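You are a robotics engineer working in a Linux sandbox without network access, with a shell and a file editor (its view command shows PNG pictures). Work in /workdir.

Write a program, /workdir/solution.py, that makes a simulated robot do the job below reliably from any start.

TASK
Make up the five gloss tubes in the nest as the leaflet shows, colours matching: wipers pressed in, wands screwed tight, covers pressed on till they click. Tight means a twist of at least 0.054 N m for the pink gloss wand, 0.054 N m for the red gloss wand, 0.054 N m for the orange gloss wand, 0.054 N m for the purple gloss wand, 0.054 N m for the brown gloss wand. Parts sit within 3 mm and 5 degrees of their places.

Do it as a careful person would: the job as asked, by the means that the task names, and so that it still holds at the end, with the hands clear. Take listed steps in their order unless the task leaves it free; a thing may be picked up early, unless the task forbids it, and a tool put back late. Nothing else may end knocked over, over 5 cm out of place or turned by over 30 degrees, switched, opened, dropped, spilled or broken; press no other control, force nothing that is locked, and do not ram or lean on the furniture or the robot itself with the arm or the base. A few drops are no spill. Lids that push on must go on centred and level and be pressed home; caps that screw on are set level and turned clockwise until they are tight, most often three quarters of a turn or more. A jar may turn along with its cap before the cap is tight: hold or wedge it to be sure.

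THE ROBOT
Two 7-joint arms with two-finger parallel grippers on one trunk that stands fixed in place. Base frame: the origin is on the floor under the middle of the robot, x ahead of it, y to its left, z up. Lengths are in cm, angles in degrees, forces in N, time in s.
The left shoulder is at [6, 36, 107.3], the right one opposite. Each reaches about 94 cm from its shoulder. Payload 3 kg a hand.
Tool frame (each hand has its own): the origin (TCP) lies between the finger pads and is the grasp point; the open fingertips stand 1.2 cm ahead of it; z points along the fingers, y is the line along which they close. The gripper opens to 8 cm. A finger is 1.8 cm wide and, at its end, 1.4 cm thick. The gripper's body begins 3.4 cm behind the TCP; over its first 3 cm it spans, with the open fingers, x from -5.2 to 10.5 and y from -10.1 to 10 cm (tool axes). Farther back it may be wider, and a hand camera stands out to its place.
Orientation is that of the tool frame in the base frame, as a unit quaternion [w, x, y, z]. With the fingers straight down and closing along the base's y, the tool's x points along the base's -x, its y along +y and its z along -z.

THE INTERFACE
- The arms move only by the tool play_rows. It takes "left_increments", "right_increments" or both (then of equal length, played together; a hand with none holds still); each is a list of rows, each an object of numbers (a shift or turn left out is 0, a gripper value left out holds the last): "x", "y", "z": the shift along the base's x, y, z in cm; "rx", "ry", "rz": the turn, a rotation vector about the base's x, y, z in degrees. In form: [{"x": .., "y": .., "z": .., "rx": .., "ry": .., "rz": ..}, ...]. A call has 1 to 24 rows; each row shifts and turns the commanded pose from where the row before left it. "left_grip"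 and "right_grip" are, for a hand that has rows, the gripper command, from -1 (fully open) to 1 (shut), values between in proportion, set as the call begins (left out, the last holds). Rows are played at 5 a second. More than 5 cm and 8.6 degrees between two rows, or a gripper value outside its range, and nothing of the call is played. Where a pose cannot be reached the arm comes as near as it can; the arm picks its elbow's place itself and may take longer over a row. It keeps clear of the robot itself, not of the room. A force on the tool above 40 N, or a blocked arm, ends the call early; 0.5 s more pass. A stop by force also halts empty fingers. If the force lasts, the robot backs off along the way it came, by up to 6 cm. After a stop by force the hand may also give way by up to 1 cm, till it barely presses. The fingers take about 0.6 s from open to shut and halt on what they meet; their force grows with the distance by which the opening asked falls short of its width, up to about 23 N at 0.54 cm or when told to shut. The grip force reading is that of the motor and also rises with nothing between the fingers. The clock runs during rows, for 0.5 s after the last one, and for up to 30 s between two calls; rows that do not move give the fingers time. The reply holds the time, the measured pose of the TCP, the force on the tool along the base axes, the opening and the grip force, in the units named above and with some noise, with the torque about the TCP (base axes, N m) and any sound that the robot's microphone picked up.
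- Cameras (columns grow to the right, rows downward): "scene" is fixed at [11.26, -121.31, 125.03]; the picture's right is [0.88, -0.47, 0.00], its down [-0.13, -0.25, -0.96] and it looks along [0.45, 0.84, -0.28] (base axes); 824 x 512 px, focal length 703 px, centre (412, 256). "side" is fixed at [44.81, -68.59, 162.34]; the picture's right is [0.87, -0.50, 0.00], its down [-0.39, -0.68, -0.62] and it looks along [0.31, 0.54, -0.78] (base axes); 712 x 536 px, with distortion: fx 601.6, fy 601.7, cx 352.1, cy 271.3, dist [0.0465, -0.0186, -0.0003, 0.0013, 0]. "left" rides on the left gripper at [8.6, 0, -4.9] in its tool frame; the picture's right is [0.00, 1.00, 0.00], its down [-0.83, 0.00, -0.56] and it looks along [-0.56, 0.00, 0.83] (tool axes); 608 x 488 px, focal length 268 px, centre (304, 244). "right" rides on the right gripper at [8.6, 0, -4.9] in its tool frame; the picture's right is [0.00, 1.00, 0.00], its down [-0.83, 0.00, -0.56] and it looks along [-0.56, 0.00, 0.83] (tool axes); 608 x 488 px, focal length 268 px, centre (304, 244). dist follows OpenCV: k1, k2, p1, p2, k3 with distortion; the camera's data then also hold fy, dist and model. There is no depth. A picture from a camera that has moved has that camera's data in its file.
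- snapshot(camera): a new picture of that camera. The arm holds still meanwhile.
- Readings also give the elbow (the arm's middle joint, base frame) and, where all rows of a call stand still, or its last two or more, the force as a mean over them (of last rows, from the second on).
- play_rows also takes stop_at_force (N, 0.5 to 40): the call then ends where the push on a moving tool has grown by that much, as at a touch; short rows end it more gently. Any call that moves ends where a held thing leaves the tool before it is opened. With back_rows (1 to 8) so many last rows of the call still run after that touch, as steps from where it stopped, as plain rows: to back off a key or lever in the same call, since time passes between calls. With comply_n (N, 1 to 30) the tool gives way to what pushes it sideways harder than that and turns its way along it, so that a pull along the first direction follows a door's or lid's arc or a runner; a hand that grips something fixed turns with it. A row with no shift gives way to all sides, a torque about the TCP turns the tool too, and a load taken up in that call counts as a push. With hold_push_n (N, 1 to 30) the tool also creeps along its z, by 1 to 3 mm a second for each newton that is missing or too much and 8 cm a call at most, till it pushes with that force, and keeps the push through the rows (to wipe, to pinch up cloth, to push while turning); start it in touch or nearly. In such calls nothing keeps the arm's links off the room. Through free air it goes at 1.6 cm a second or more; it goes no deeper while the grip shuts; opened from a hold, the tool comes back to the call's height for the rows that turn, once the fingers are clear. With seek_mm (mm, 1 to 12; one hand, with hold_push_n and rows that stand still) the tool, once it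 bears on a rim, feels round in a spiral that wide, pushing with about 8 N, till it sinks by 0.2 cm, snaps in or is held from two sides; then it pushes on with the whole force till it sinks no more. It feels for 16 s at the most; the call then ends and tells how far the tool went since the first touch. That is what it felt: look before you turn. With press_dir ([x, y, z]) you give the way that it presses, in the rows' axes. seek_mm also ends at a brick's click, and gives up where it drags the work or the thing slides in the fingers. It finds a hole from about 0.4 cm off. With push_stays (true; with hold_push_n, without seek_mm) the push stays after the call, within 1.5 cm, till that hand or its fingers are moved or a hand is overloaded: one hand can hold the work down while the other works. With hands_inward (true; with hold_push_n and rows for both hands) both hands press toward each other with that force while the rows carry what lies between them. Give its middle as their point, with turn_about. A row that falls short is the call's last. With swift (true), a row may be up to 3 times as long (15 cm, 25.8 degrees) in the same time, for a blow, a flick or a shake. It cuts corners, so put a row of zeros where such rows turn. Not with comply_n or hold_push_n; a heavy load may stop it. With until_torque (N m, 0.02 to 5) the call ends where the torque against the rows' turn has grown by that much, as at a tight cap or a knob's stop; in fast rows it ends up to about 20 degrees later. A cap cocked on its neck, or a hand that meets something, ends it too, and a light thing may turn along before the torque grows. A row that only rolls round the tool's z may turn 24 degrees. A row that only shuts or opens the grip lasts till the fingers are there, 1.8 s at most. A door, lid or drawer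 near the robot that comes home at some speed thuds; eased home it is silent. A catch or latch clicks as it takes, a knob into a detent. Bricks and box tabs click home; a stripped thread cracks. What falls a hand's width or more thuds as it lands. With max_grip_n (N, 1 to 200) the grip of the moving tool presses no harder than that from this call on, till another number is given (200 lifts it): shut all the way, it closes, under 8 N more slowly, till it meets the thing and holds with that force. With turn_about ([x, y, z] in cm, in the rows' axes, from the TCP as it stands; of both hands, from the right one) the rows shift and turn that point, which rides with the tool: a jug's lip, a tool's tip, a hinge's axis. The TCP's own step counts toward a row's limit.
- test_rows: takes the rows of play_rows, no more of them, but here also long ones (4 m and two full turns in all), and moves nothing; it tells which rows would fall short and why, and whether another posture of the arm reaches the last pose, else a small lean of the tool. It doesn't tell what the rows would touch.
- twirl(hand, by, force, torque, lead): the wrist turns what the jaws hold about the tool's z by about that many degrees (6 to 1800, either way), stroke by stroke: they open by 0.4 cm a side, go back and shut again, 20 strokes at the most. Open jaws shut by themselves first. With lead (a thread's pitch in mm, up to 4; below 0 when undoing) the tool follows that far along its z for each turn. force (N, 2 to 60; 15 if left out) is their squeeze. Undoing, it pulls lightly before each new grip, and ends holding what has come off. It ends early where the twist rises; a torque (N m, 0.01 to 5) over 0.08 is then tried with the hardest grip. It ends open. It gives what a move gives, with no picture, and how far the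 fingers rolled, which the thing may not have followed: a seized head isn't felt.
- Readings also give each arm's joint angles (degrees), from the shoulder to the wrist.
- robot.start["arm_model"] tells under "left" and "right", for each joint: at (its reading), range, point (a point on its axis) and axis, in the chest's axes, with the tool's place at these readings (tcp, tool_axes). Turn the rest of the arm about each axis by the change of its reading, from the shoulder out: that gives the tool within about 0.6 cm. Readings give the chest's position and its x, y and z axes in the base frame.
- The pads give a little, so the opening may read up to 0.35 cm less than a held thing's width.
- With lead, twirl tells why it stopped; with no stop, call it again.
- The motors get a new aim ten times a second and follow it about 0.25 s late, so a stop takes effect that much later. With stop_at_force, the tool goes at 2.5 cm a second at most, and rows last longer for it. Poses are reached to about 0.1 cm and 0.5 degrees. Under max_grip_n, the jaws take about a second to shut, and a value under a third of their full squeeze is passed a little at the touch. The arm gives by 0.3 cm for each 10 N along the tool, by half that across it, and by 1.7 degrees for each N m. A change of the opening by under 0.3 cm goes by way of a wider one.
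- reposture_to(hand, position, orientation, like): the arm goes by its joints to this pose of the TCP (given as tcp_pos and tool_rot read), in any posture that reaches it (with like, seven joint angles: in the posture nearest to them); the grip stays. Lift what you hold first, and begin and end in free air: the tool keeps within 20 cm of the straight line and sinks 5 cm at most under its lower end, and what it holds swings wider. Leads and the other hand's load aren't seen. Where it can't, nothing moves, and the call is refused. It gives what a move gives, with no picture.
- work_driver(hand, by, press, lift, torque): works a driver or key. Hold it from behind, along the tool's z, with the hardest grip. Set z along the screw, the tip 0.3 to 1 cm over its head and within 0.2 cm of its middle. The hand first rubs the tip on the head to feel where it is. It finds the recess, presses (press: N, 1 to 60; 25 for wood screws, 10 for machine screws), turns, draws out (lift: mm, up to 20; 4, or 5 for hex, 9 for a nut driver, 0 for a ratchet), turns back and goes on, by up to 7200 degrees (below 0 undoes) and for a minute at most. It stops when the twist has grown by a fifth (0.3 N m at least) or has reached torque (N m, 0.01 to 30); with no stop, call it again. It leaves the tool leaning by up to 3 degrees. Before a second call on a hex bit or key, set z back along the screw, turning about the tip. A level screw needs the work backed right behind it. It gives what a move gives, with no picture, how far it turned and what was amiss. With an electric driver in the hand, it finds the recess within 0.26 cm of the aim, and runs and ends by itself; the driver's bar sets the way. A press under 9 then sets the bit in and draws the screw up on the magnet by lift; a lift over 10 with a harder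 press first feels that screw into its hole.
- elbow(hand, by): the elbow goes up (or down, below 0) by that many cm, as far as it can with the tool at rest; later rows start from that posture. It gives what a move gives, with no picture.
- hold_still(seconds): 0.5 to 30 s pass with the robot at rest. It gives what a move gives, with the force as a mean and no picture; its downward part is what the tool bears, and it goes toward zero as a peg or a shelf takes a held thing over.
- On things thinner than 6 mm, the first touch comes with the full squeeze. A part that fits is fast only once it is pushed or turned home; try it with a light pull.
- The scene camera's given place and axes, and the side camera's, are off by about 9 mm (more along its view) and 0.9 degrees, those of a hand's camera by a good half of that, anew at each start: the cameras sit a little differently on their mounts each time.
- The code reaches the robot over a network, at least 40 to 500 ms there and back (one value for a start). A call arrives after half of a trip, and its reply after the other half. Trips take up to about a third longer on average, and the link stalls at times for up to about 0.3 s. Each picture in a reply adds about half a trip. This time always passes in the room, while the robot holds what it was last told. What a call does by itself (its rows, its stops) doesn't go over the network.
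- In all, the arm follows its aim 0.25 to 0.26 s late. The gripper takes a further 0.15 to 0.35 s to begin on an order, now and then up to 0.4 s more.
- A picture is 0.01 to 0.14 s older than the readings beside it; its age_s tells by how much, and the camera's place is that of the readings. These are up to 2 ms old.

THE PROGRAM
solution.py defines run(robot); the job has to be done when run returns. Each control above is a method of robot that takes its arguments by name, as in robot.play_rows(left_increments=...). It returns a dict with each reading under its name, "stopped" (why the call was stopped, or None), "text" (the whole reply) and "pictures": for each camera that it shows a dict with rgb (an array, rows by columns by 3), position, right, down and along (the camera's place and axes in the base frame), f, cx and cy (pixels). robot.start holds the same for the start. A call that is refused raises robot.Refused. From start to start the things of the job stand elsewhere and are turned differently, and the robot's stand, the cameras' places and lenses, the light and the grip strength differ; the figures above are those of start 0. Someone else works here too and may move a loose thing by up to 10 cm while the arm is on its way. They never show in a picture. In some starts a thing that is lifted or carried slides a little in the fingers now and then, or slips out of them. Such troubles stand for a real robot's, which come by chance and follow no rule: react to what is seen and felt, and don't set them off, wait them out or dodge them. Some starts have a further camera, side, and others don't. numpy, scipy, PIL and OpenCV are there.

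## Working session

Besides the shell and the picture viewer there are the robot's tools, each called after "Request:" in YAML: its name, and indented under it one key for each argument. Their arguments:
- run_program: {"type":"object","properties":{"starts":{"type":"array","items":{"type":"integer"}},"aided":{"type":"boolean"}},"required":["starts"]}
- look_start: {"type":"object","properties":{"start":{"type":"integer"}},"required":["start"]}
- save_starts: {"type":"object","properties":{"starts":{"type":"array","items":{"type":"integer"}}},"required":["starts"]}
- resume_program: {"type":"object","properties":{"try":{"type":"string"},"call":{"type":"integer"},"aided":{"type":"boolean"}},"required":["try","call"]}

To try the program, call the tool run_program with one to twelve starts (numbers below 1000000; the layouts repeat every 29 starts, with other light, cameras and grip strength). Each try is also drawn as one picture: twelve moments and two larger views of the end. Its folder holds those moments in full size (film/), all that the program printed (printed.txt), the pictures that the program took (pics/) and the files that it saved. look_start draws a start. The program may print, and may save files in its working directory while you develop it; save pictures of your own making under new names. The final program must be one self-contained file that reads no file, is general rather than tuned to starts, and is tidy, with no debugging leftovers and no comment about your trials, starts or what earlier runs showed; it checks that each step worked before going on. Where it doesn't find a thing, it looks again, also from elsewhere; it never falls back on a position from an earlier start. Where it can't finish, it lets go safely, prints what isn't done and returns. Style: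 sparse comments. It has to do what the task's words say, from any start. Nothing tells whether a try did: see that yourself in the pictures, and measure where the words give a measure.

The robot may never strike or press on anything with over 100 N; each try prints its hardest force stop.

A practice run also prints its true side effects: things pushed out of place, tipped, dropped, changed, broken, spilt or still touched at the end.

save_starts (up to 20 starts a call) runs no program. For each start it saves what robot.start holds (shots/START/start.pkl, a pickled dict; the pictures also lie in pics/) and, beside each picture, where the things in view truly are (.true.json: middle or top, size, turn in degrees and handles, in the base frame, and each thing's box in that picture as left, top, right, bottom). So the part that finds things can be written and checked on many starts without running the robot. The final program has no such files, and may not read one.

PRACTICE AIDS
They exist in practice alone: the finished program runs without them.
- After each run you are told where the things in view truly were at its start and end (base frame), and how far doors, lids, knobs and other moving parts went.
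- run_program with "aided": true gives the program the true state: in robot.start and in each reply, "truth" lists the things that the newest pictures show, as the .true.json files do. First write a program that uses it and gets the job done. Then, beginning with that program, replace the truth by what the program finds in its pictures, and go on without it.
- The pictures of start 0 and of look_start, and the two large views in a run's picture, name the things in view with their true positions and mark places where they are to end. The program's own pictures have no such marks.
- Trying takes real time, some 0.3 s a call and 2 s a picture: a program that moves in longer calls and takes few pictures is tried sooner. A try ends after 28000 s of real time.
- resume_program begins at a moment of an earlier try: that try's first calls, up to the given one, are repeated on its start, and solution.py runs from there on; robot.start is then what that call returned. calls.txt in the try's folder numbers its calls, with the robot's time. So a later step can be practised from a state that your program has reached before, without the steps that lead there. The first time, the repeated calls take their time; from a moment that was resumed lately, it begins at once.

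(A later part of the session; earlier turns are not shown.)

Request:
run_program:
  starts: [292,295,298,301,304,307,310,313,316,777777]

```text
start 292: the program ran to its end; ended at 1820 s after 899 calls; force stops 0; side effects: none; picture: runs/039_start292/film.png
truly, at the start (base frame, cm): pink gloss tube middle [61.2, 4.0, 79.6], turned -121.0 degrees; red gloss tube middle [81.3, 15.5, 79.6], turned 165.0 degrees; orange gloss tube middle [61.7, 35.6, 78.7], turned 30.0 degrees; purple gloss tube middle [84.2, 0.6, 79.6], turned 125.0 degrees; brown gloss tube middle [60.8, 12.3, 79.6], turned -117.0 degrees; wiper middle [60.5, 28.5, 77.7], turned 90.0 degrees; pink gloss wand middle [75.5, -22.5, 80.2], turned 90.0 degrees; pink cover middle [57.9, -16.1, 77.6], turned 59.0 degrees; wiper middle [65.5, 28.5, 77.7], turned 90.0 degrees; red gloss wand middle [60.5, -22.5, 80.2], turned 90.0 degrees; red cover middle [61.7, -10.2, 77.6], turned 123.0 degrees; wiper middle [70.5, 28.5, 77.7], turned 90.0 degrees; orange gloss wand middle [80.5, -22.5, 80.2], turned 90.0 degrees; orange cover middle [80.7, -9.1, 77.6], turned 145.0 degrees; wiper middle [75.5, 28.5, 77.7], turned 90.0 degrees; purple gloss wand middle [65.5, -22.5, 80.2], turned 90.0 degrees
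truly, at the end (base frame, cm): pink gloss tube middle [72.5, 9.0, 80.4], turned 179.0 degrees; red gloss tube middle [72.5, 4.0, 80.4], turned 180.0 degrees; orange gloss tube middle [72.5, -1.0, 80.4], turned 0.0 degrees; purple gloss tube middle [72.5, -6.0, 80.4], turned 180.0 degrees; brown gloss tube middle [72.5, -11.0, 80.4], turned -90.0 degrees; wiper middle [72.5, -6.0, 83.7], turned 90.0 degrees; pink gloss wand middle [72.5, 9.0, 81.2], turned 105.0 degrees; pink cover middle [72.5, 9.0, 84.6], turned 45.0 degrees; wiper middle [72.5, -1.0, 83.7], turned 89.0 degrees; red gloss wand middle [72.5, 4.0, 81.2], turned 170.0 degrees; red cover middle [72.5, 4.0, 84.6], turned -177.0 degrees; wiper middle [72.5, 4.0, 83.7], turned 91.0 degrees; orange gloss wand middle [72.5, -1.0, 81.2], turned 165.0 degrees; orange cover middle [72.5, -1.0, 84.6], turned 118.0 degrees; wiper middle [72.5, 9.0, 83.7], turned 139.0 degrees; purple gloss wand middle [72.5, -6.0, 81.2], turned 120.0 degrees
All five tubes are made up.

start 295: the program ran to its end; ended at 1637 s after 917 calls; force stops 0; side effects: none; picture: runs/039_start295/film.png
truly, at the start (base frame, cm): pink gloss tube middle [45.8, -14.0, 79.6], turned -109.0 degrees; red gloss tube middle [33.0, -4.3, 78.7], turned -85.0 degrees; orange gloss tube middle [35.0, -27.8, 79.6], turned 32.0 degrees; purple gloss tube middle [36.1, -18.9, 79.6], turned 31.0 degrees; brown gloss tube middle [40.7, 8.7, 79.6], turned -94.0 degrees; wiper middle [40.5, 13.5, 77.7], turned 90.0 degrees; pink gloss wand middle [55.5, -37.5, 80.2], turned 90.0 degrees; pink cover middle [44.8, -27.1, 77.6], turned -159.0 degrees; wiper middle [45.5, 13.5, 77.7], turned 90.0 degrees; red gloss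 wand middle [40.5, -37.5, 80.2], turned 90.0 degrees; red cover middle [60.4, -23.2, 77.6], turned -171.0 degrees; wiper middle [50.5, 13.5, 77.7], turned 90.0 degrees; orange gloss wand middle [60.5, -37.5, 80.2], turned 90.0 degrees; orange cover middle [56.9, -50.6, 77.6], turned -152.0 degrees; wiper middle [55.5, 13.5, 77.7], turned 90.0 degrees; purple gloss wand middle [45.5, -37.5, 80.2], turned 90.0 degrees
truly, at the end (base frame, cm): pink gloss tube middle [52.6, -6.0, 80.4], turned 179.0 degrees; red gloss tube middle [52.6, -11.0, 80.4], turned -90.0 degrees; orange gloss tube middle [52.5, -16.0, 80.4], turned 0.0 degrees; purple gloss tube middle [52.5, -21.0, 80.4], turned 89.0 degrees; brown gloss tube middle [52.5, -26.0, 80.4], turned -90.0 degrees; wiper middle [52.6, -6.0, 83.7], turned 89.0 degrees; pink gloss wand middle [52.6, -6.0, 81.2], turned 119.0 degrees; pink cover middle [52.6, -6.0, 84.6], turned -147.0 degrees; wiper middle [52.5, -16.0, 83.7], turned 93.0 degrees; red gloss wand middle [52.6, -11.0, 81.2], turned 165.0 degrees; red cover middle [52.6, -11.0, 84.6], turned 100.0 degrees; wiper middle [52.5, -21.0, 83.7], turned 34.0 degrees; orange gloss wand middle [52.5, -16.0, 81.2], turned 170.0 degrees; orange cover middle [52.5, -16.0, 84.6], turned -121.0 degrees; wiper middle [52.5, -26.0, 83.7], turned 42.0 degrees; purple gloss wand middle [52.5, -21.0, 81.2], turned 104.0 degrees
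All five tubes are made up.

start 298: the program ran to its end; ended at 1618 s after 887 calls; force stops 0; side effects: none; picture: runs/039_start298/film.png
truly, at the start (base frame, cm): pink gloss tube middle [54.5, -1.3, 79.6], turned -60.0 degrees; red gloss tube middle [72.6, -23.5, 79.6], turned 96.0 degrees; orange gloss tube middle [53.0, 17.4, 79.6], turned 168.0 degrees; purple gloss tube middle [50.0, -8.3, 79.6], turned -95.0 degrees; brown gloss tube middle [64.0, 23.1, 78.7], turned -176.0 degrees; wiper middle [50.5, 13.5, 77.7], turned 90.0 degrees; pink gloss wand middle [65.5, -37.5, 80.2], turned 90.0 degrees; pink cover middle [46.9, -26.7, 77.6], turned -45.0 degrees; wiper middle [55.5, 13.5, 77.7], turned 90.0 degrees; red gloss wand middle [50.5, -37.5, 80.2], turned 90.0 degrees; red cover middle [55.1, -55.4, 76.7], turned 1.0 degrees; wiper middle [60.5, 13.5, 77.7], turned 90.0 degrees; orange gloss wand middle [70.5, -37.5, 80.2], turned 90.0 degrees; orange cover middle [41.6, -32.7, 76.7], turned -148.0 degrees; wiper middle [65.5, 13.5, 77.7], turned 90.0 degrees; purple gloss wand middle [55.5, -37.5, 80.2], turned 90.0 degrees
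truly, at the end (base frame, cm): pink gloss tube middle [62.5, -6.0, 80.4], turned -90.0 degrees; red gloss tube middle [62.5, -10.9, 80.4], turned 180.0 degrees; orange gloss tube middle [62.5, -16.0, 80.4], turned 179.0 degrees; purple gloss tube middle [62.5, -21.0, 80.4], turned -92.0 degrees; brown gloss tube middle [62.5, -26.0, 80.4], turned 88.0 degrees; wiper middle [62.5, -21.0, 83.7], turned 43.0 degrees; pink gloss wand middle [62.5, -6.0, 81.2], turned 120.0 degrees; pink cover middle [62.5, -6.0, 84.6], turned -30.0 degrees; wiper middle [62.5, -26.0, 83.7], turned 44.0 degrees; red gloss wand middle [62.5, -10.9, 81.2], turned 166.0 degrees; red cover middle [62.5, -10.9, 84.6], turned 46.0 degrees; wiper middle [62.5, -16.0, 83.7], turned 45.0 degrees; orange gloss wand middle [62.5, -16.0, 81.2], turned 149.0 degrees; orange cover middle [62.5, -16.0, 84.6], turned -103.0 degrees; wiper middle [62.5, -10.9, 83.7], turned 94.0 degrees; purple gloss wand middle [62.5, -21.0, 81.2], turned 103.0 degrees
All five tubes are made up.

start 301: the program ran to its end; ended at 1826 s after 895 calls; force stops 0; side effects: none; picture: runs/039_start301/film.png
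truly, at the start (base frame, cm): pink gloss tube middle [51.9, 2.5, 78.7], turned -112.0 degrees; red gloss tube middle [73.3, 33.0, 79.6], turned -84.0 degrees; orange gloss tube middle [80.2, 17.4, 79.6], turned -105.0 degrees; purple gloss tube middle [62.1, 1.7, 79.6], turned -4.0 degrees; brown gloss tube middle [55.3, 23.7, 79.6], turned 138.0 degrees; wiper middle [60.5, 28.5, 77.7], turned 90.0 degrees; pink gloss wand middle [75.5, -22.5, 80.2], turned 90.0 degrees; pink cover middle [51.3, -3.7, 76.7], turned 118.0 degrees; wiper middle [65.5, 28.5, 77.7], turned 90.0 degrees; red gloss wand middle [60.5, -22.5, 80.2], turned 90.0 degrees; red cover middle [72.2, -32.5, 77.6], turned 68.0 degrees; wiper middle [70.5, 28.5, 77.7], turned 90.0 degrees; orange gloss wand middle [80.5, -22.5, 80.2], turned 90.0 degrees; orange cover middle [64.6, -13.0, 77.6], turned -19.0 degrees; wiper middle [75.5, 28.5, 77.7], turned 90.0 degrees; purple gloss wand middle [65.5, -22.5, 80.2], turned 90.0 degrees
truly, at the end (base frame, cm): pink gloss tube middle [72.5, 9.1, 80.4], turned -90.0 degrees; red gloss tube middle [72.5, 4.0, 80.4], turned -91.0 degrees; orange gloss tube middle [72.5, -1.0, 80.4], turned 180.0 degrees; purple gloss tube middle [72.5, -6.0, 80.4], turned 0.0 degrees; brown gloss tube middle [72.5, -11.0, 80.4], turned 180.0 degrees; wiper middle [72.5, -6.0, 83.7], turned 90.0 degrees; pink gloss wand middle [72.5, 9.1, 81.2], turned 105.0 degrees; pink cover middle [72.5, 9.1, 84.6], turned 74.0 degrees; wiper middle [72.5, -1.0, 83.7], turned 90.0 degrees; red gloss wand middle [72.5, 4.0, 81.2], turned 165.0 degrees; red cover middle [72.5, 4.0, 84.6], turned 84.0 degrees; wiper middle [72.5, 4.0, 83.7], turned 90.0 degrees; orange gloss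 wand middle [72.5, -1.0, 81.2], turned 165.0 degrees; orange cover middle [72.5, -1.0, 84.6], turned 0.0 degrees; wiper middle [72.5, 9.1, 83.7], turned 135.0 degrees; purple gloss wand middle [72.5, -6.0, 81.2], turned 120.0 degrees
All five tubes are made up.

start 304: the program ran to its end; ended at 1791 s after 911 calls; force stops 0; side effects: none; picture: runs/039_start304/film.png
truly, at the start (base frame, cm): pink gloss tube middle [75.8, -8.0, 79.6], turned -21.0 degrees; red gloss tube middle [57.8, 4.4, 79.6], turned -21.0 degrees; orange gloss tube middle [53.6, 41.2, 76.0], turned -25.0 degrees; purple gloss tube middle [50.2, -5.2, 79.6], turned 128.0 degrees; brown gloss tube middle [52.0, 9.7, 79.6], turned 106.0 degrees; wiper middle [55.5, 28.5, 77.7], turned 90.0 degrees; pink gloss wand middle [70.5, -22.5, 80.2], turned 90.0 degrees; pink cover middle [46.6, -11.3, 76.7], turned 50.0 degrees; wiper middle [60.5, 28.5, 77.7], turned 90.0 degrees; red gloss wand middle [55.5, -22.5, 80.2], turned 90.0 degrees; red cover middle [51.4, -41.7, 76.7], turned -51.0 degrees; wiper middle [65.5, 28.5, 77.7], turned 90.0 degrees; orange gloss wand middle [75.5, -22.5, 80.2], turned 90.0 degrees; orange cover middle [80.9, -29.0, 77.6], turned 102.0 degrees; wiper middle [70.5, 28.5, 77.7], turned 90.0 degrees; purple gloss wand middle [60.5, -22.5, 80.2], turned 90.0 degrees
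truly, at the end (base frame, cm): pink gloss tube middle [67.5, 9.0, 80.4], turned -91.0 degrees; red gloss tube middle [67.5, 4.0, 80.4], turned -92.0 degrees; orange gloss tube middle [67.5, -1.0, 80.4], turned -92.0 degrees; purple gloss tube middle [67.5, -6.0, 80.4], turned 179.0 degrees; brown gloss tube middle [67.5, -11.0, 80.4], turned 88.0 degrees; wiper middle [67.5, -11.0, 83.7], turned 88.0 degrees; pink gloss wand middle [67.5, 9.0, 81.2], turned 105.0 degrees; pink cover middle [67.5, 9.0, 84.6], turned -9.0 degrees; wiper middle [67.5, -6.0, 83.7], turned 91.0 degrees; red gloss wand middle [67.5, 4.0, 81.2], turned 163.0 degrees; red cover middle [67.5, 4.0, 84.6], turned -21.0 degrees; wiper middle [67.5, -1.0, 83.7], turned 88.0 degrees; orange gloss wand middle [67.5, -1.0, 81.2], turned 163.0 degrees; orange cover middle [67.5, -1.0, 84.6], turned 12.0 degrees; wiper middle [67.5, 4.0, 83.7], turned 89.0 degrees; purple gloss wand middle [67.5, -6.0, 81.2], turned 120.0 degrees
All five tubes are made up.

start 307: the program ran to its end; ended at 1753 s after 986 calls; force stops 0; side effects: none; picture: runs/039_start307/film.png
truly, at the start (base frame, cm): pink gloss tube middle [65.6, 1.5, 79.6], turned 103.0 degrees; red gloss tube middle [57.1, 6.4, 79.6], turned 138.0 degrees; orange gloss tube middle [46.9, -13.1, 79.6], turned -2.0 degrees; purple gloss tube middle [65.6, -20.4, 79.6], turned -176.0 degrees; brown gloss tube middle [69.5, -6.4, 79.6], turned 89.0 degrees; wiper middle [45.5, 18.5, 77.7], turned 90.0 degrees; pink gloss wand middle [60.5, -32.5, 80.2], turned 90.0 degrees; pink cover middle [77.4, -39.9, 76.7], turned -102.0 degrees; wiper middle [50.5, 18.5, 77.7], turned 90.0 degrees; red gloss wand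 middle [45.5, -32.5, 80.2], turned 90.0 degrees; red cover middle [51.3, -27.6, 77.6], turned -142.0 degrees; wiper middle [55.5, 18.5, 77.7], turned 90.0 degrees; orange gloss wand middle [65.5, -32.5, 80.2], turned 90.0 degrees; orange cover middle [54.4, -51.4, 76.7], turned 180.0 degrees; wiper middle [60.5, 18.5, 77.7], turned 90.0 degrees; purple gloss wand middle [50.5, -32.5, 80.2], turned 90.0 degrees
truly, at the end (base frame, cm): pink gloss tube middle [57.5, -1.0, 80.4], turned 90.0 degrees; red gloss tube middle [57.5, -6.0, 80.4], turned 89.0 degrees; orange gloss tube middle [57.5, -11.0, 80.4], turned -91.0 degrees; purple gloss tube middle [57.5, -16.0, 80.4], turned -90.0 degrees; brown gloss tube middle [57.5, -21.0, 80.4], turned 180.0 degrees; wiper middle [57.5, -6.0, 83.7], turned 89.0 degrees; pink gloss wand middle [57.5, -1.0, 81.2], turned 120.0 degrees; pink cover middle [57.5, -1.0, 84.6], turned -43.0 degrees; wiper middle [57.5, -21.0, 83.7], turned 49.0 degrees; red gloss wand middle [57.5, -6.0, 81.2], turned 164.0 degrees; red cover middle [57.5, -6.0, 84.6], turned -157.0 degrees; wiper middle [57.5, -11.0, 83.7], turned 91.0 degrees; orange gloss wand middle [57.5, -11.0, 81.2], turned 165.0 degrees; orange cover middle [57.5, -11.0, 84.6], turned -135.0 degrees; wiper middle [57.5, -1.0, 83.7], turned 87.0 degrees; purple gloss wand middle [57.5, -16.0, 81.2], turned 105.0 degrees
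purple wiper: the fingers met something
Stopped: Setback('the right arm fell short')
All five tubes are made up.

start 310: the program ran to its end; ended at 1894 s after 1087 calls; force stops 0; side effects: none; picture: runs/039_start310/film.png
truly, at the start (base frame, cm): pink gloss tube middle [84.5, -11.3, 78.1], turned -93.0 degrees; red gloss tube middle [58.6, -8.4, 79.6], turned -108.0 degrees; orange gloss tube middle [61.2, 20.4, 78.7], turned -154.0 degrees; purple gloss tube middle [53.9, 21.0, 78.7], turned 165.0 degrees; brown gloss tube middle [48.1, -16.1, 78.7], turned -59.0 degrees; wiper middle [55.5, 13.5, 77.7], turned 90.0 degrees; pink gloss wand middle [70.5, -37.5, 80.2], turned 90.0 degrees; pink cover middle [54.4, -44.2, 77.6], turned 20.0 degrees; wiper middle [60.5, 13.5, 77.7], turned 90.0 degrees; red gloss wand middle [55.5, -37.5, 80.2], turned 90.0 degrees; red cover middle [53.8, -25.6, 77.6], turned 2.0 degrees; wiper middle [65.5, 13.5, 77.7], turned 90.0 degrees; orange gloss wand middle [75.5, -37.5, 80.2], turned 90.0 degrees; orange cover middle [46.9, -24.3, 76.7], turned -167.0 degrees; wiper middle [70.5, 13.5, 77.7], turned 90.0 degrees; purple gloss wand middle [60.5, -37.5, 80.2], turned 90.0 degrees
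truly, at the end (base frame, cm): pink gloss tube middle [67.5, -6.0, 80.4], turned 179.0 degrees; red gloss tube middle [67.5, -11.0, 80.4], turned -91.0 degrees; orange gloss tube middle [67.5, -16.0, 80.4], turned -180.0 degrees; purple gloss tube middle [67.5, -21.0, 80.4], turned 89.0 degrees; brown gloss tube middle [67.5, -26.0, 80.4], turned -1.0 degrees; wiper middle [67.5, -26.0, 83.7], turned 54.0 degrees; pink gloss wand middle [67.5, -6.0, 81.2], turned 120.0 degrees; pink cover middle [67.5, -6.0, 84.6], turned 33.0 degrees; wiper middle [67.5, -21.0, 83.7], turned 43.0 degrees; red gloss wand middle [67.5, -11.0, 81.2], turned 149.0 degrees; red cover middle [67.5, -11.0, 84.6], turned 2.0 degrees; wiper middle [67.5, -16.0, 83.7], turned 39.0 degrees; orange gloss wand middle [67.5, -16.0, 81.2], turned 156.0 degrees; orange cover middle [67.5, -16.0, 84.6], turned -106.0 degrees; wiper middle [67.5, -11.0, 83.7], turned 95.0 degrees; purple gloss wand middle [67.5, -21.0, 81.2], turned 103.0 degrees
brown cover: it is no longer where it was
All five tubes are made up.

start 313: the program ran to its end; ended at 2233 s after 1173 calls; force stops 0; side effects: none; picture: runs/039_start313/film.png
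truly, at the start (base frame, cm): pink gloss tube middle [79.6, 9.9, 79.6], turned -159.0 degrees; red gloss tube middle [49.7, 26.9, 79.6], turned -94.0 degrees; orange gloss tube middle [56.3, 2.6, 79.6], turned 149.0 degrees; purple gloss tube middle [58.1, 8.3, 79.6], turned 143.0 degrees; brown gloss tube middle [82.7, 21.2, 78.7], turned -177.0 degrees; wiper middle [55.5, 28.5, 77.7], turned 90.0 degrees; pink gloss wand middle [70.5, -22.5, 80.2], turned 90.0 degrees; pink cover middle [78.5, -11.3, 77.6], turned -80.0 degrees; wiper middle [60.5, 28.5, 77.7], turned 90.0 degrees; red gloss wand middle [55.5, -22.5, 80.2], turned 90.0 degrees; red cover middle [74.4, -6.4, 77.6], turned -9.0 degrees; wiper middle [65.5, 28.5, 77.7], turned 90.0 degrees; orange gloss wand middle [75.5, -22.5, 80.2], turned 90.0 degrees; orange cover middle [59.1, -28.5, 77.6], turned -170.0 degrees; wiper middle [70.5, 28.5, 77.7], turned 90.0 degrees; purple gloss wand middle [60.5, -22.5, 80.2], turned 90.0 degrees
truly, at the end (base frame, cm): pink gloss tube middle [67.5, 9.0, 80.4], turned 88.0 degrees; red gloss tube middle [67.5, 4.0, 80.4], turned -91.0 degrees; orange gloss tube middle [67.5, -0.9, 80.4], turned 180.0 degrees; purple gloss tube middle [67.5, -6.0, 80.4], turned 179.0 degrees; brown gloss tube middle [67.5, -10.9, 80.4], turned 90.0 degrees; wiper middle [67.5, -10.9, 83.7], turned 90.0 degrees; pink gloss wand middle [67.5, 9.0, 81.2], turned 103.0 degrees; pink cover middle [76.4, -20.4, 77.0], turned -10.0 degrees; wiper middle [67.5, -6.0, 83.7], turned 89.0 degrees; red gloss wand middle [67.5, 4.0, 81.2], turned 164.0 degrees; red cover middle [67.5, 4.0, 84.6], turned -117.0 degrees; wiper middle [67.5, -0.9, 83.7], turned 89.0 degrees; orange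 gloss wand middle [67.5, -0.9, 81.2], turned 167.0 degrees; orange cover middle [67.5, -0.9, 84.6], turned 176.0 degrees; wiper middle [67.5, 4.0, 83.7], turned 89.0 degrees; purple gloss wand middle [67.5, -6.0, 81.2], turned 119.0 degrees
pink cover: the fingers did not close on it
pink cover: no hand can get at it
pink cover: no hand can get at it
pink cover: no hand can get at it
pink cover: no hand can get at it
Not done: pink cover.

start 316: the program ran to its end; ended at 1637 s after 922 calls; force stops 0; side effects: none; picture: runs/039_start316/film.png
truly, at the start (base frame, cm): pink gloss tube middle [52.5, 18.3, 79.6], turned 135.0 degrees; red gloss tube middle [40.8, -4.0, 79.6], turned 107.0 degrees; orange gloss tube middle [45.2, -23.6, 79.6], turned -154.0 degrees; purple gloss tube middle [36.8, -9.7, 78.7], turned -52.0 degrees; brown gloss tube middle [47.9, -16.5, 79.6], turned -53.0 degrees; wiper middle [45.5, 13.5, 77.7], turned 90.0 degrees; pink gloss wand middle [60.5, -37.5, 80.2], turned 90.0 degrees; pink cover middle [64.0, -56.9, 76.7], turned -10.0 degrees; wiper middle [50.5, 13.5, 77.7], turned 90.0 degrees; red gloss wand middle [45.5, -37.5, 80.2], turned 90.0 degrees; red cover middle [36.4, -37.8, 76.7], turned -21.0 degrees; wiper middle [55.5, 13.5, 77.7], turned 90.0 degrees; orange gloss wand middle [65.5, -37.5, 80.2], turned 90.0 degrees; orange cover middle [45.2, -54.5, 76.7], turned -51.0 degrees; wiper middle [60.5, 13.5, 77.7], turned 90.0 degrees; purple gloss wand middle [50.5, -37.5, 80.2], turned 90.0 degrees
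truly, at the end (base frame, cm): pink gloss tube middle [57.5, -6.0, 80.4], turned 90.0 degrees; red gloss tube middle [57.5, -11.0, 80.4], turned 89.0 degrees; orange gloss tube middle [57.5, -16.0, 80.4], turned 180.0 degrees; purple gloss tube middle [57.5, -21.0, 80.4], turned 0.0 degrees; brown gloss tube middle [57.5, -26.0, 80.4], turned 0.0 degrees; wiper middle [57.5, -16.0, 83.7], turned 114.0 degrees; pink gloss wand middle [57.5, -6.0, 81.2], turned 120.0 degrees; pink cover middle [57.5, -6.0, 84.6], turned 35.0 degrees; wiper middle [57.5, -21.0, 83.7], turned 45.0 degrees; red gloss wand middle [57.5, -11.0, 81.2], turned 165.0 degrees; red cover middle [57.5, -11.0, 84.6], turned -80.0 degrees; wiper middle [57.5, -26.0, 83.7], turned 44.0 degrees; orange gloss wand middle [57.5, -16.0, 81.2], turned 150.0 degrees; orange cover middle [57.5, -16.0, 84.6], turned -51.0 degrees; wiper middle [57.5, -11.0, 83.7], turned 85.0 degrees; purple gloss wand middle [57.5, -21.0, 81.2], turned 104.0 degrees
All five tubes are made up.

start 777777: the program ran to its end; ended at 1675 s after 919 calls; force stops 0; side effects: none; picture: runs/039_start777777/film.png
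truly, at the start (base frame, cm): pink gloss tube middle [52.5, 18.3, 79.6], turned 135.0 degrees; red gloss tube middle [40.8, -4.0, 79.6], turned 107.0 degrees; orange gloss tube middle [45.2, -23.6, 79.6], turned -154.0 degrees; purple gloss tube middle [36.8, -9.7, 78.7], turned -52.0 degrees; brown gloss tube middle [47.9, -16.5, 79.6], turned -54.0 degrees; wiper middle [45.5, 13.5, 77.7], turned 90.0 degrees; pink gloss wand middle [60.5, -37.5, 80.2], turned 90.0 degrees; pink cover middle [63.9, -56.9, 76.7], turned -10.0 degrees; wiper middle [50.5, 13.5, 77.7], turned 90.0 degrees; red gloss wand middle [45.5, -37.5, 80.2], turned 90.0 degrees; red cover middle [36.4, -37.8, 76.7], turned -21.0 degrees; wiper middle [55.5, 13.5, 77.7], turned 90.0 degrees; orange gloss wand middle [65.5, -37.5, 80.2], turned 90.0 degrees; orange cover middle [45.2, -54.5, 76.7], turned -51.0 degrees; wiper middle [60.5, 13.5, 77.7], turned 90.0 degrees; purple gloss wand middle [50.5, -37.5, 80.2], turned 90.0 degrees
truly, at the end (base frame, cm): pink gloss tube middle [57.5, -6.0, 80.4], turned 89.0 degrees; red gloss tube middle [57.5, -11.0, 80.4], turned 89.0 degrees; orange gloss tube middle [57.5, -16.0, 80.4], turned 180.0 degrees; purple gloss tube middle [57.5, -21.0, 80.4], turned 0.0 degrees; brown gloss tube middle [57.5, -26.0, 80.4], turned 0.0 degrees; wiper middle [57.5, -16.0, 83.7], turned 91.0 degrees; pink gloss wand middle [57.5, -6.0, 81.2], turned 120.0 degrees; pink cover middle [57.5, -6.0, 84.6], turned 35.0 degrees; wiper middle [57.5, -21.0, 83.7], turned 46.0 degrees; red gloss wand middle [57.5, -11.0, 81.2], turned 164.0 degrees; red cover middle [57.5, -11.0, 84.6], turned -81.0 degrees; wiper middle [57.5, -26.0, 83.7], turned 45.0 degrees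; orange gloss wand middle [57.5, -16.0, 81.2], turned 150.0 degrees; orange cover middle [57.5, -16.0, 84.6], turned -51.0 degrees; wiper middle [57.5, -11.0, 83.7], turned 89.0 degrees; purple gloss wand middle [57.5, -21.0, 81.2], turned 105.0 degrees
All five tubes are made up.
```

```bash
cd /workdir && md5sum solution.py && cat src/*.py | md5sum && wc -l src/*.py && ls runs | tail -12 && ls dev
```

```text
618ba03a4887cc0cb99eafe3507da81a  solution.py
618ba03a4887cc0cb99eafe3507da81a  -
  138 src/10_basics.py
   87 src/15_parts.py
  304 src/20_arm.py
   93 src/30_board.py
  271 src/40_find.py
  126 src/50_plan.py
  200 src/60_cell.py
  354 src/70_job.py
 1573 total
038_start286
038_start289
039_start292
039_start295
039_start298
039_start301
039_start304
039_start307
039_start310
039_start313
039_start316
039_start777777
ba0.py
ba1.py
base.py
cal0.pkl
col.pkl
drop_tail.py
drops.py
e.py
ed.py
endpics.py
ev.py
force2_tail.py
force3_tail.py
force_tail.py
grip_tail.py
hand_data.py
job0.pkl
job1.pkl
job10.pkl
job13.pkl
job15.pkl
job18.pkl
job20.pkl
job21.pkl
job25.pkl
job26.pkl
job6.pkl
job9.pkl
lash_tail.py
mini.py
miss_tail.py
mkjobs.py
mont.py
off.py
p_bore.py
reach_tail.py
scat.py
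stats.py
survey_tail.py
t_a.py
t_b.py
t_c.py
t_cal.py
t_cal2.py
t_cal3.py
t_col.py
t_cov.py
t_d.py
t_e.py
t_f.py
t_find.py
t_g.py
t_guess.py
t_guess2.py
t_guess3.py
t_h.py
t_hand.py
t_id.py
t_id2.py
t_id3.py
t_lie.py
t_map.py
t_mask.py
t_miss.py
t_plan.py
t_reach.py
t_shape.py
t_stop.py
t_wgrip.py
t_wid.py
t_wip.py
t_wip2.py
t_wire.py
tail.py
tools_show.py
tr.py
truth.py
tw.py
under_tail.py
wip.py
wire.py
wire_model.py
yaws.py
```

```bash
cd /workdir && cat src/60_cell.py
```

```text
# ---------------------------------------------------------------- the work cell

SURVEY = [(-12, 14, 27, 0, 0), (-8, 36, 22, 0, 15), (2, 24, 19, 50, 0), (-2, 7, 15, 0, -15),
          (-2, 8, 22, -90, 10), (0, 40, 22, -90, 0), (-3, 30, 20, -170, 0), (0, 8, 17, -180, 22)]
PEEKS = [(7, 0, 0), (-5, 0, 0), (3, 7, 0), (3, -7, 0), (0, 7, 0), (0, -7, 0), (0, 0, 6),
         (14, 6, 0), (14, -6, 0), (-13, 0, 0)]
SEEN, FOUND = 0.35, 0.5  # least agreement with the pictures, at an expected place and at a new one


class Cell:
    """What is where, and how to get about without touching it."""

    def __init__(self, robot):
        readings = dict(robot.start)
        self.arms = [Arm(robot, name, readings) for name in ("left", "right")]
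        self.parts = [Part(kind, "white" if kind is WIPER else colour)
                      for kind in KINDS for colour in COLOURS]
        self.board = None
        self.surveys = 0

    def place(self, slot, height):
        return Pose(self.board.out(POCKETS[slot]) + height * UP, self.board.yaw)

    def others(self, *apart):
        loads = [arm.load for arm in self.arms]
        return [part for part in self.parts if part.pose and part not in apart and part not in loads]

    def column(self, slot):
        return [part for part in self.parts if slot is not None and part.slot == slot]

    def blockers(self, *apart):
        return furniture(self.board) + [part.boxes()[0] for part in self.others(*apart)]

    def obstacles(self, *apart):
        fixed = furniture(self.board) + [Box(self.board, *shape) for shape in PRESS + PEGS]
        return fixed + [box for part in self.others(*apart) for box in part.boxes()]

    def taken(self):
        return [Box(self.board, *shape) for shape in PRESS] + [box for part in self.others() for box in part.boxes(0.2)]

    def ground(self, point):
        tops = [box.pose.pos[2] + box.half[2] for box in supports(self.board)
                if (np.abs(box.pose.into(point)[:2]) < box.half[:2]).all()]
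        return max([top for top in tops if top < point[2]], default=self.board.pos[2] + BENCH[1][2])

    @property
    def ceiling(self):
        """The height above which nothing stands."""
        tops = [part.pose.out(part.kind.length * UP)[2] for part in self.others()]
        return max(tops + [self.board.pos[2] + 8.2]) + 1.2

    def flying(self, arm, pose):
        """The pose, raised as far as needed for hand and load to pass over everything."""
        lowest = pose.out(hand_skin(3.0)[0])[:, 2].min()
        if arm.load:
            kind = arm.load.kind
            lowest = min(lowest, pose.carrying(arm.held).out(kind.corners)[:, 2].min() - kind.slide + 0.4)
        return pose.raised(max(0.0, self.ceiling - lowest))

    def route(self, arm, goal):
        """Up, across and down to the goal; by way of the board's middle where the straight way is barred."""
        start, obstacles = arm.pose, furniture(self.board) + [Box(self.board, *PRESS[1])]
        middle = self.board.out((-3, 10 * arm.side, 16))
        ways = [[start, goal], [start, Pose(middle, start.yaw), Pose(middle, goal.yaw), goal]]
        if max(abs(start.lean), abs(goal.lean)) > 25 and len(arm.between(start, goal, 100)) > 9:
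            ways.reverse()
        for way, extra in itertools.product(ways, (0, 3, 7)):
            poses = [pose for a, b in zip(way, way[1:]) for pose in [a] + arm.between(a, b, 6, 12)]
            height = extra + max(self.flying(arm, pose.at_height(0)).pos[2] for pose in poses)
            poses, corners = ([pose.at_height(max(height, pose.pos[2])) for pose in group] for group in (poses, way))
            if all(crowding(pose, 3.0, obstacles) < math.inf for pose in poses[1:]) and arm.can_follow(corners + [goal]):
                return corners + [goal]
        return None

    def park(self, arm):
        """Takes the arm to its rest, and there back to its first posture if it has wound itself up."""
        if np.linalg.norm(arm.pose.pos - arm.rest.pos) > 2:
            with suppress(Setback):
                arm.move(*self.route(arm, arm.rest) or [self.flying(arm, arm.pose).raised(8)])
            wound = np.abs(np.subtract(arm.readings[arm.name + "_joint angles"], arm.posture))[[2, 4]].max() > 45
            if wound or np.linalg.norm(arm.pose.pos - arm.rest.pos) > 2:
                arm.reposture()

    def make_room(self, arm):
        for other in self.arms:
            if other is not arm:
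                self.park(other)

    def fly(self, arm, goal, width=None):
        """Takes the arm to a pose in free air; tells whether there was a way."""
        self.make_room(arm)
        route = arm.strain(goal) + crowding(goal, 3.0, furniture(self.board)) < math.inf and self.route(arm, goal)
        if route:
            arm.move(*route, width=width)
        return bool(route)

    def hover(self, arm, tool, width=None):
        if not self.fly(arm, self.flying(arm, tool), width):
            arm.barred.append(tool)
            raise Setback(f"the {arm.name} arm has no way there")

    def rise(self, arm):
        arm.move(self.flying(arm, arm.pose), step=1.5)

    def survey(self):
        """Pictures of the whole bench, each time from other places."""
        shift = Pose((0, 0, 0), 137 * self.surveys).out((4, 0, 0)) * (self.surveys > 0)
        self.surveys += 1
        views = []
        for arm in self.arms:
            for x, y, z, yaw, lean in SURVEY:
                stand = Pose(self.board.out((x, y * arm.side, z)) + shift, self.board.yaw + yaw * arm.side, lean)
                if self.fly(arm, stand, 3.0):
                    views.append(arm.look())
        return views

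    def find_board(self):
        """Finds the board from high up, then measures it from nearby; gives the near pictures."""
        far = [arm.look() for arm in self.arms]
        for ahead in (42, 52, 62):
            for arm in reversed(self.arms):
                arm.move(arm.pose.at_height(112), Pose((ahead, 30 * arm.side, 112), 0, 10))
                far.append(arm.look())
            self.board = guess_board(far)
            if self.board:
                near = self.survey()
                self.board, share = calibrate(near, guess_board(far + near) or self.board)
                if share > 0.75:
                    balance_white(near, self.board)
                    return near
                for arm in self.arms:
                    arm.mount = np.zeros(6)
        raise Setback("the board was not found")

    def missing(self, colour):
        return [part for part in self.parts if part.colour == colour and part.pose is None]

    def shown(self, part, views, least=SEEN):
        blockers = self.blockers(part)
        return agreement(part, best_views(views, part.middle, blockers, 5), blockers) > least

    def likely_places(self):
        """Wipers on their pins, and for each slot the next part, as if it had fallen into its place."""
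        for pin in self.board.out(WIPER_PINS):
            if all(np.linalg.norm(part.pose.pos - pin) > 1 for part in self.others()):
                yield Part(WIPER, "white", Pose(pin, self.board.yaw))
        for slot, colour in enumerate(COLOURS):
            column = self.column(slot)
            if len(column) < len(KINDS) and all(part.fast for part in column):
                kind = KINDS[len(column)]
                yield Part(kind, "white" if kind is WIPER else colour, self.place(slot, kind.seat), slot)

    def match(self, missing, lumps, views):
        fits = {part.kind: [explain(part, lump, views, self.blockers(), self.ground) for lump in lumps]
                for part in {part.kind: part for part in missing}.values()}
        scores = np.reshape([score for part in missing for score, _ in fits[part.kind]], (len(missing), len(lumps)))
        for row, column in zip(*linear_sum_assignment(-np.maximum(scores, FOUND))):
            if scores[row, column] > FOUND:
                missing[row].pose = fits[missing[row].kind][column][1].pose

    def identify(self, views):
        """Gives a place to each part that has none, where the pictures show it."""
        for likely in list(self.likely_places()):
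            part = next((part for part in self.missing(likely.colour) if part.kind is likely.kind), None)
            if part and self.shown(likely, views, (SEEN + FOUND) / 2):
                part.pose, part.slot = likely.pose, likely.slot
        for pieces in (lambda lump: [lump], ends):
            for colour in filter(self.missing, COLOURS):
                lumps = coloured_lumps(views, colour, self.board, self.taken())
                self.match(self.missing(colour), [piece for lump in lumps for piece in pieces(lump)], views)
        if self.missing("white"):
            labels = [Box(self.board.raised(1.0), *label) for label in BOARD_LABELS]
            self.match(self.missing("white"), white_specks(views, self.board, self.taken() + labels), views)

    def search(self):
        """Looks the bench over again, for lost parts and for moved ones."""
        for _ in range(2):
            views = self.survey()
            for part in self.others():
                if not part.fast and not self.shown(part, views):
                    part.pose = part.slot = None
            self.identify(views)
            if all(part.pose for part in self.parts):
                break

    def look_over(self, arm, tool, point, width=None, all_round=False):
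        """Pictures from above the point, or all round it, and from above the tool's pose, where the arm stays."""
        hover = self.flying(arm, tool)
        stands = [hover.shifted(shift) for shift in Pose((0, 0, 0), hover.yaw).out(PEEKS)]
        stands = [stand for stand in stands if not Box(self.board, *RACK_TOP).hides(stand.out(CAMERA), point)]
        stands.sort(key=lambda stand: np.linalg.norm((stand.out(CAMERA) - point)[:2]))
        views = []
        for stand in stands:
            fresh = all(np.linalg.norm(stand.pos - view.tool.pos) > 4 for view in views)
            if fresh and len(views) < (4 if all_round else 1) and self.fly(arm, stand, width):
                views.append(arm.look())
        self.hover(arm, tool, width)
        return views + [arm.look()]
```

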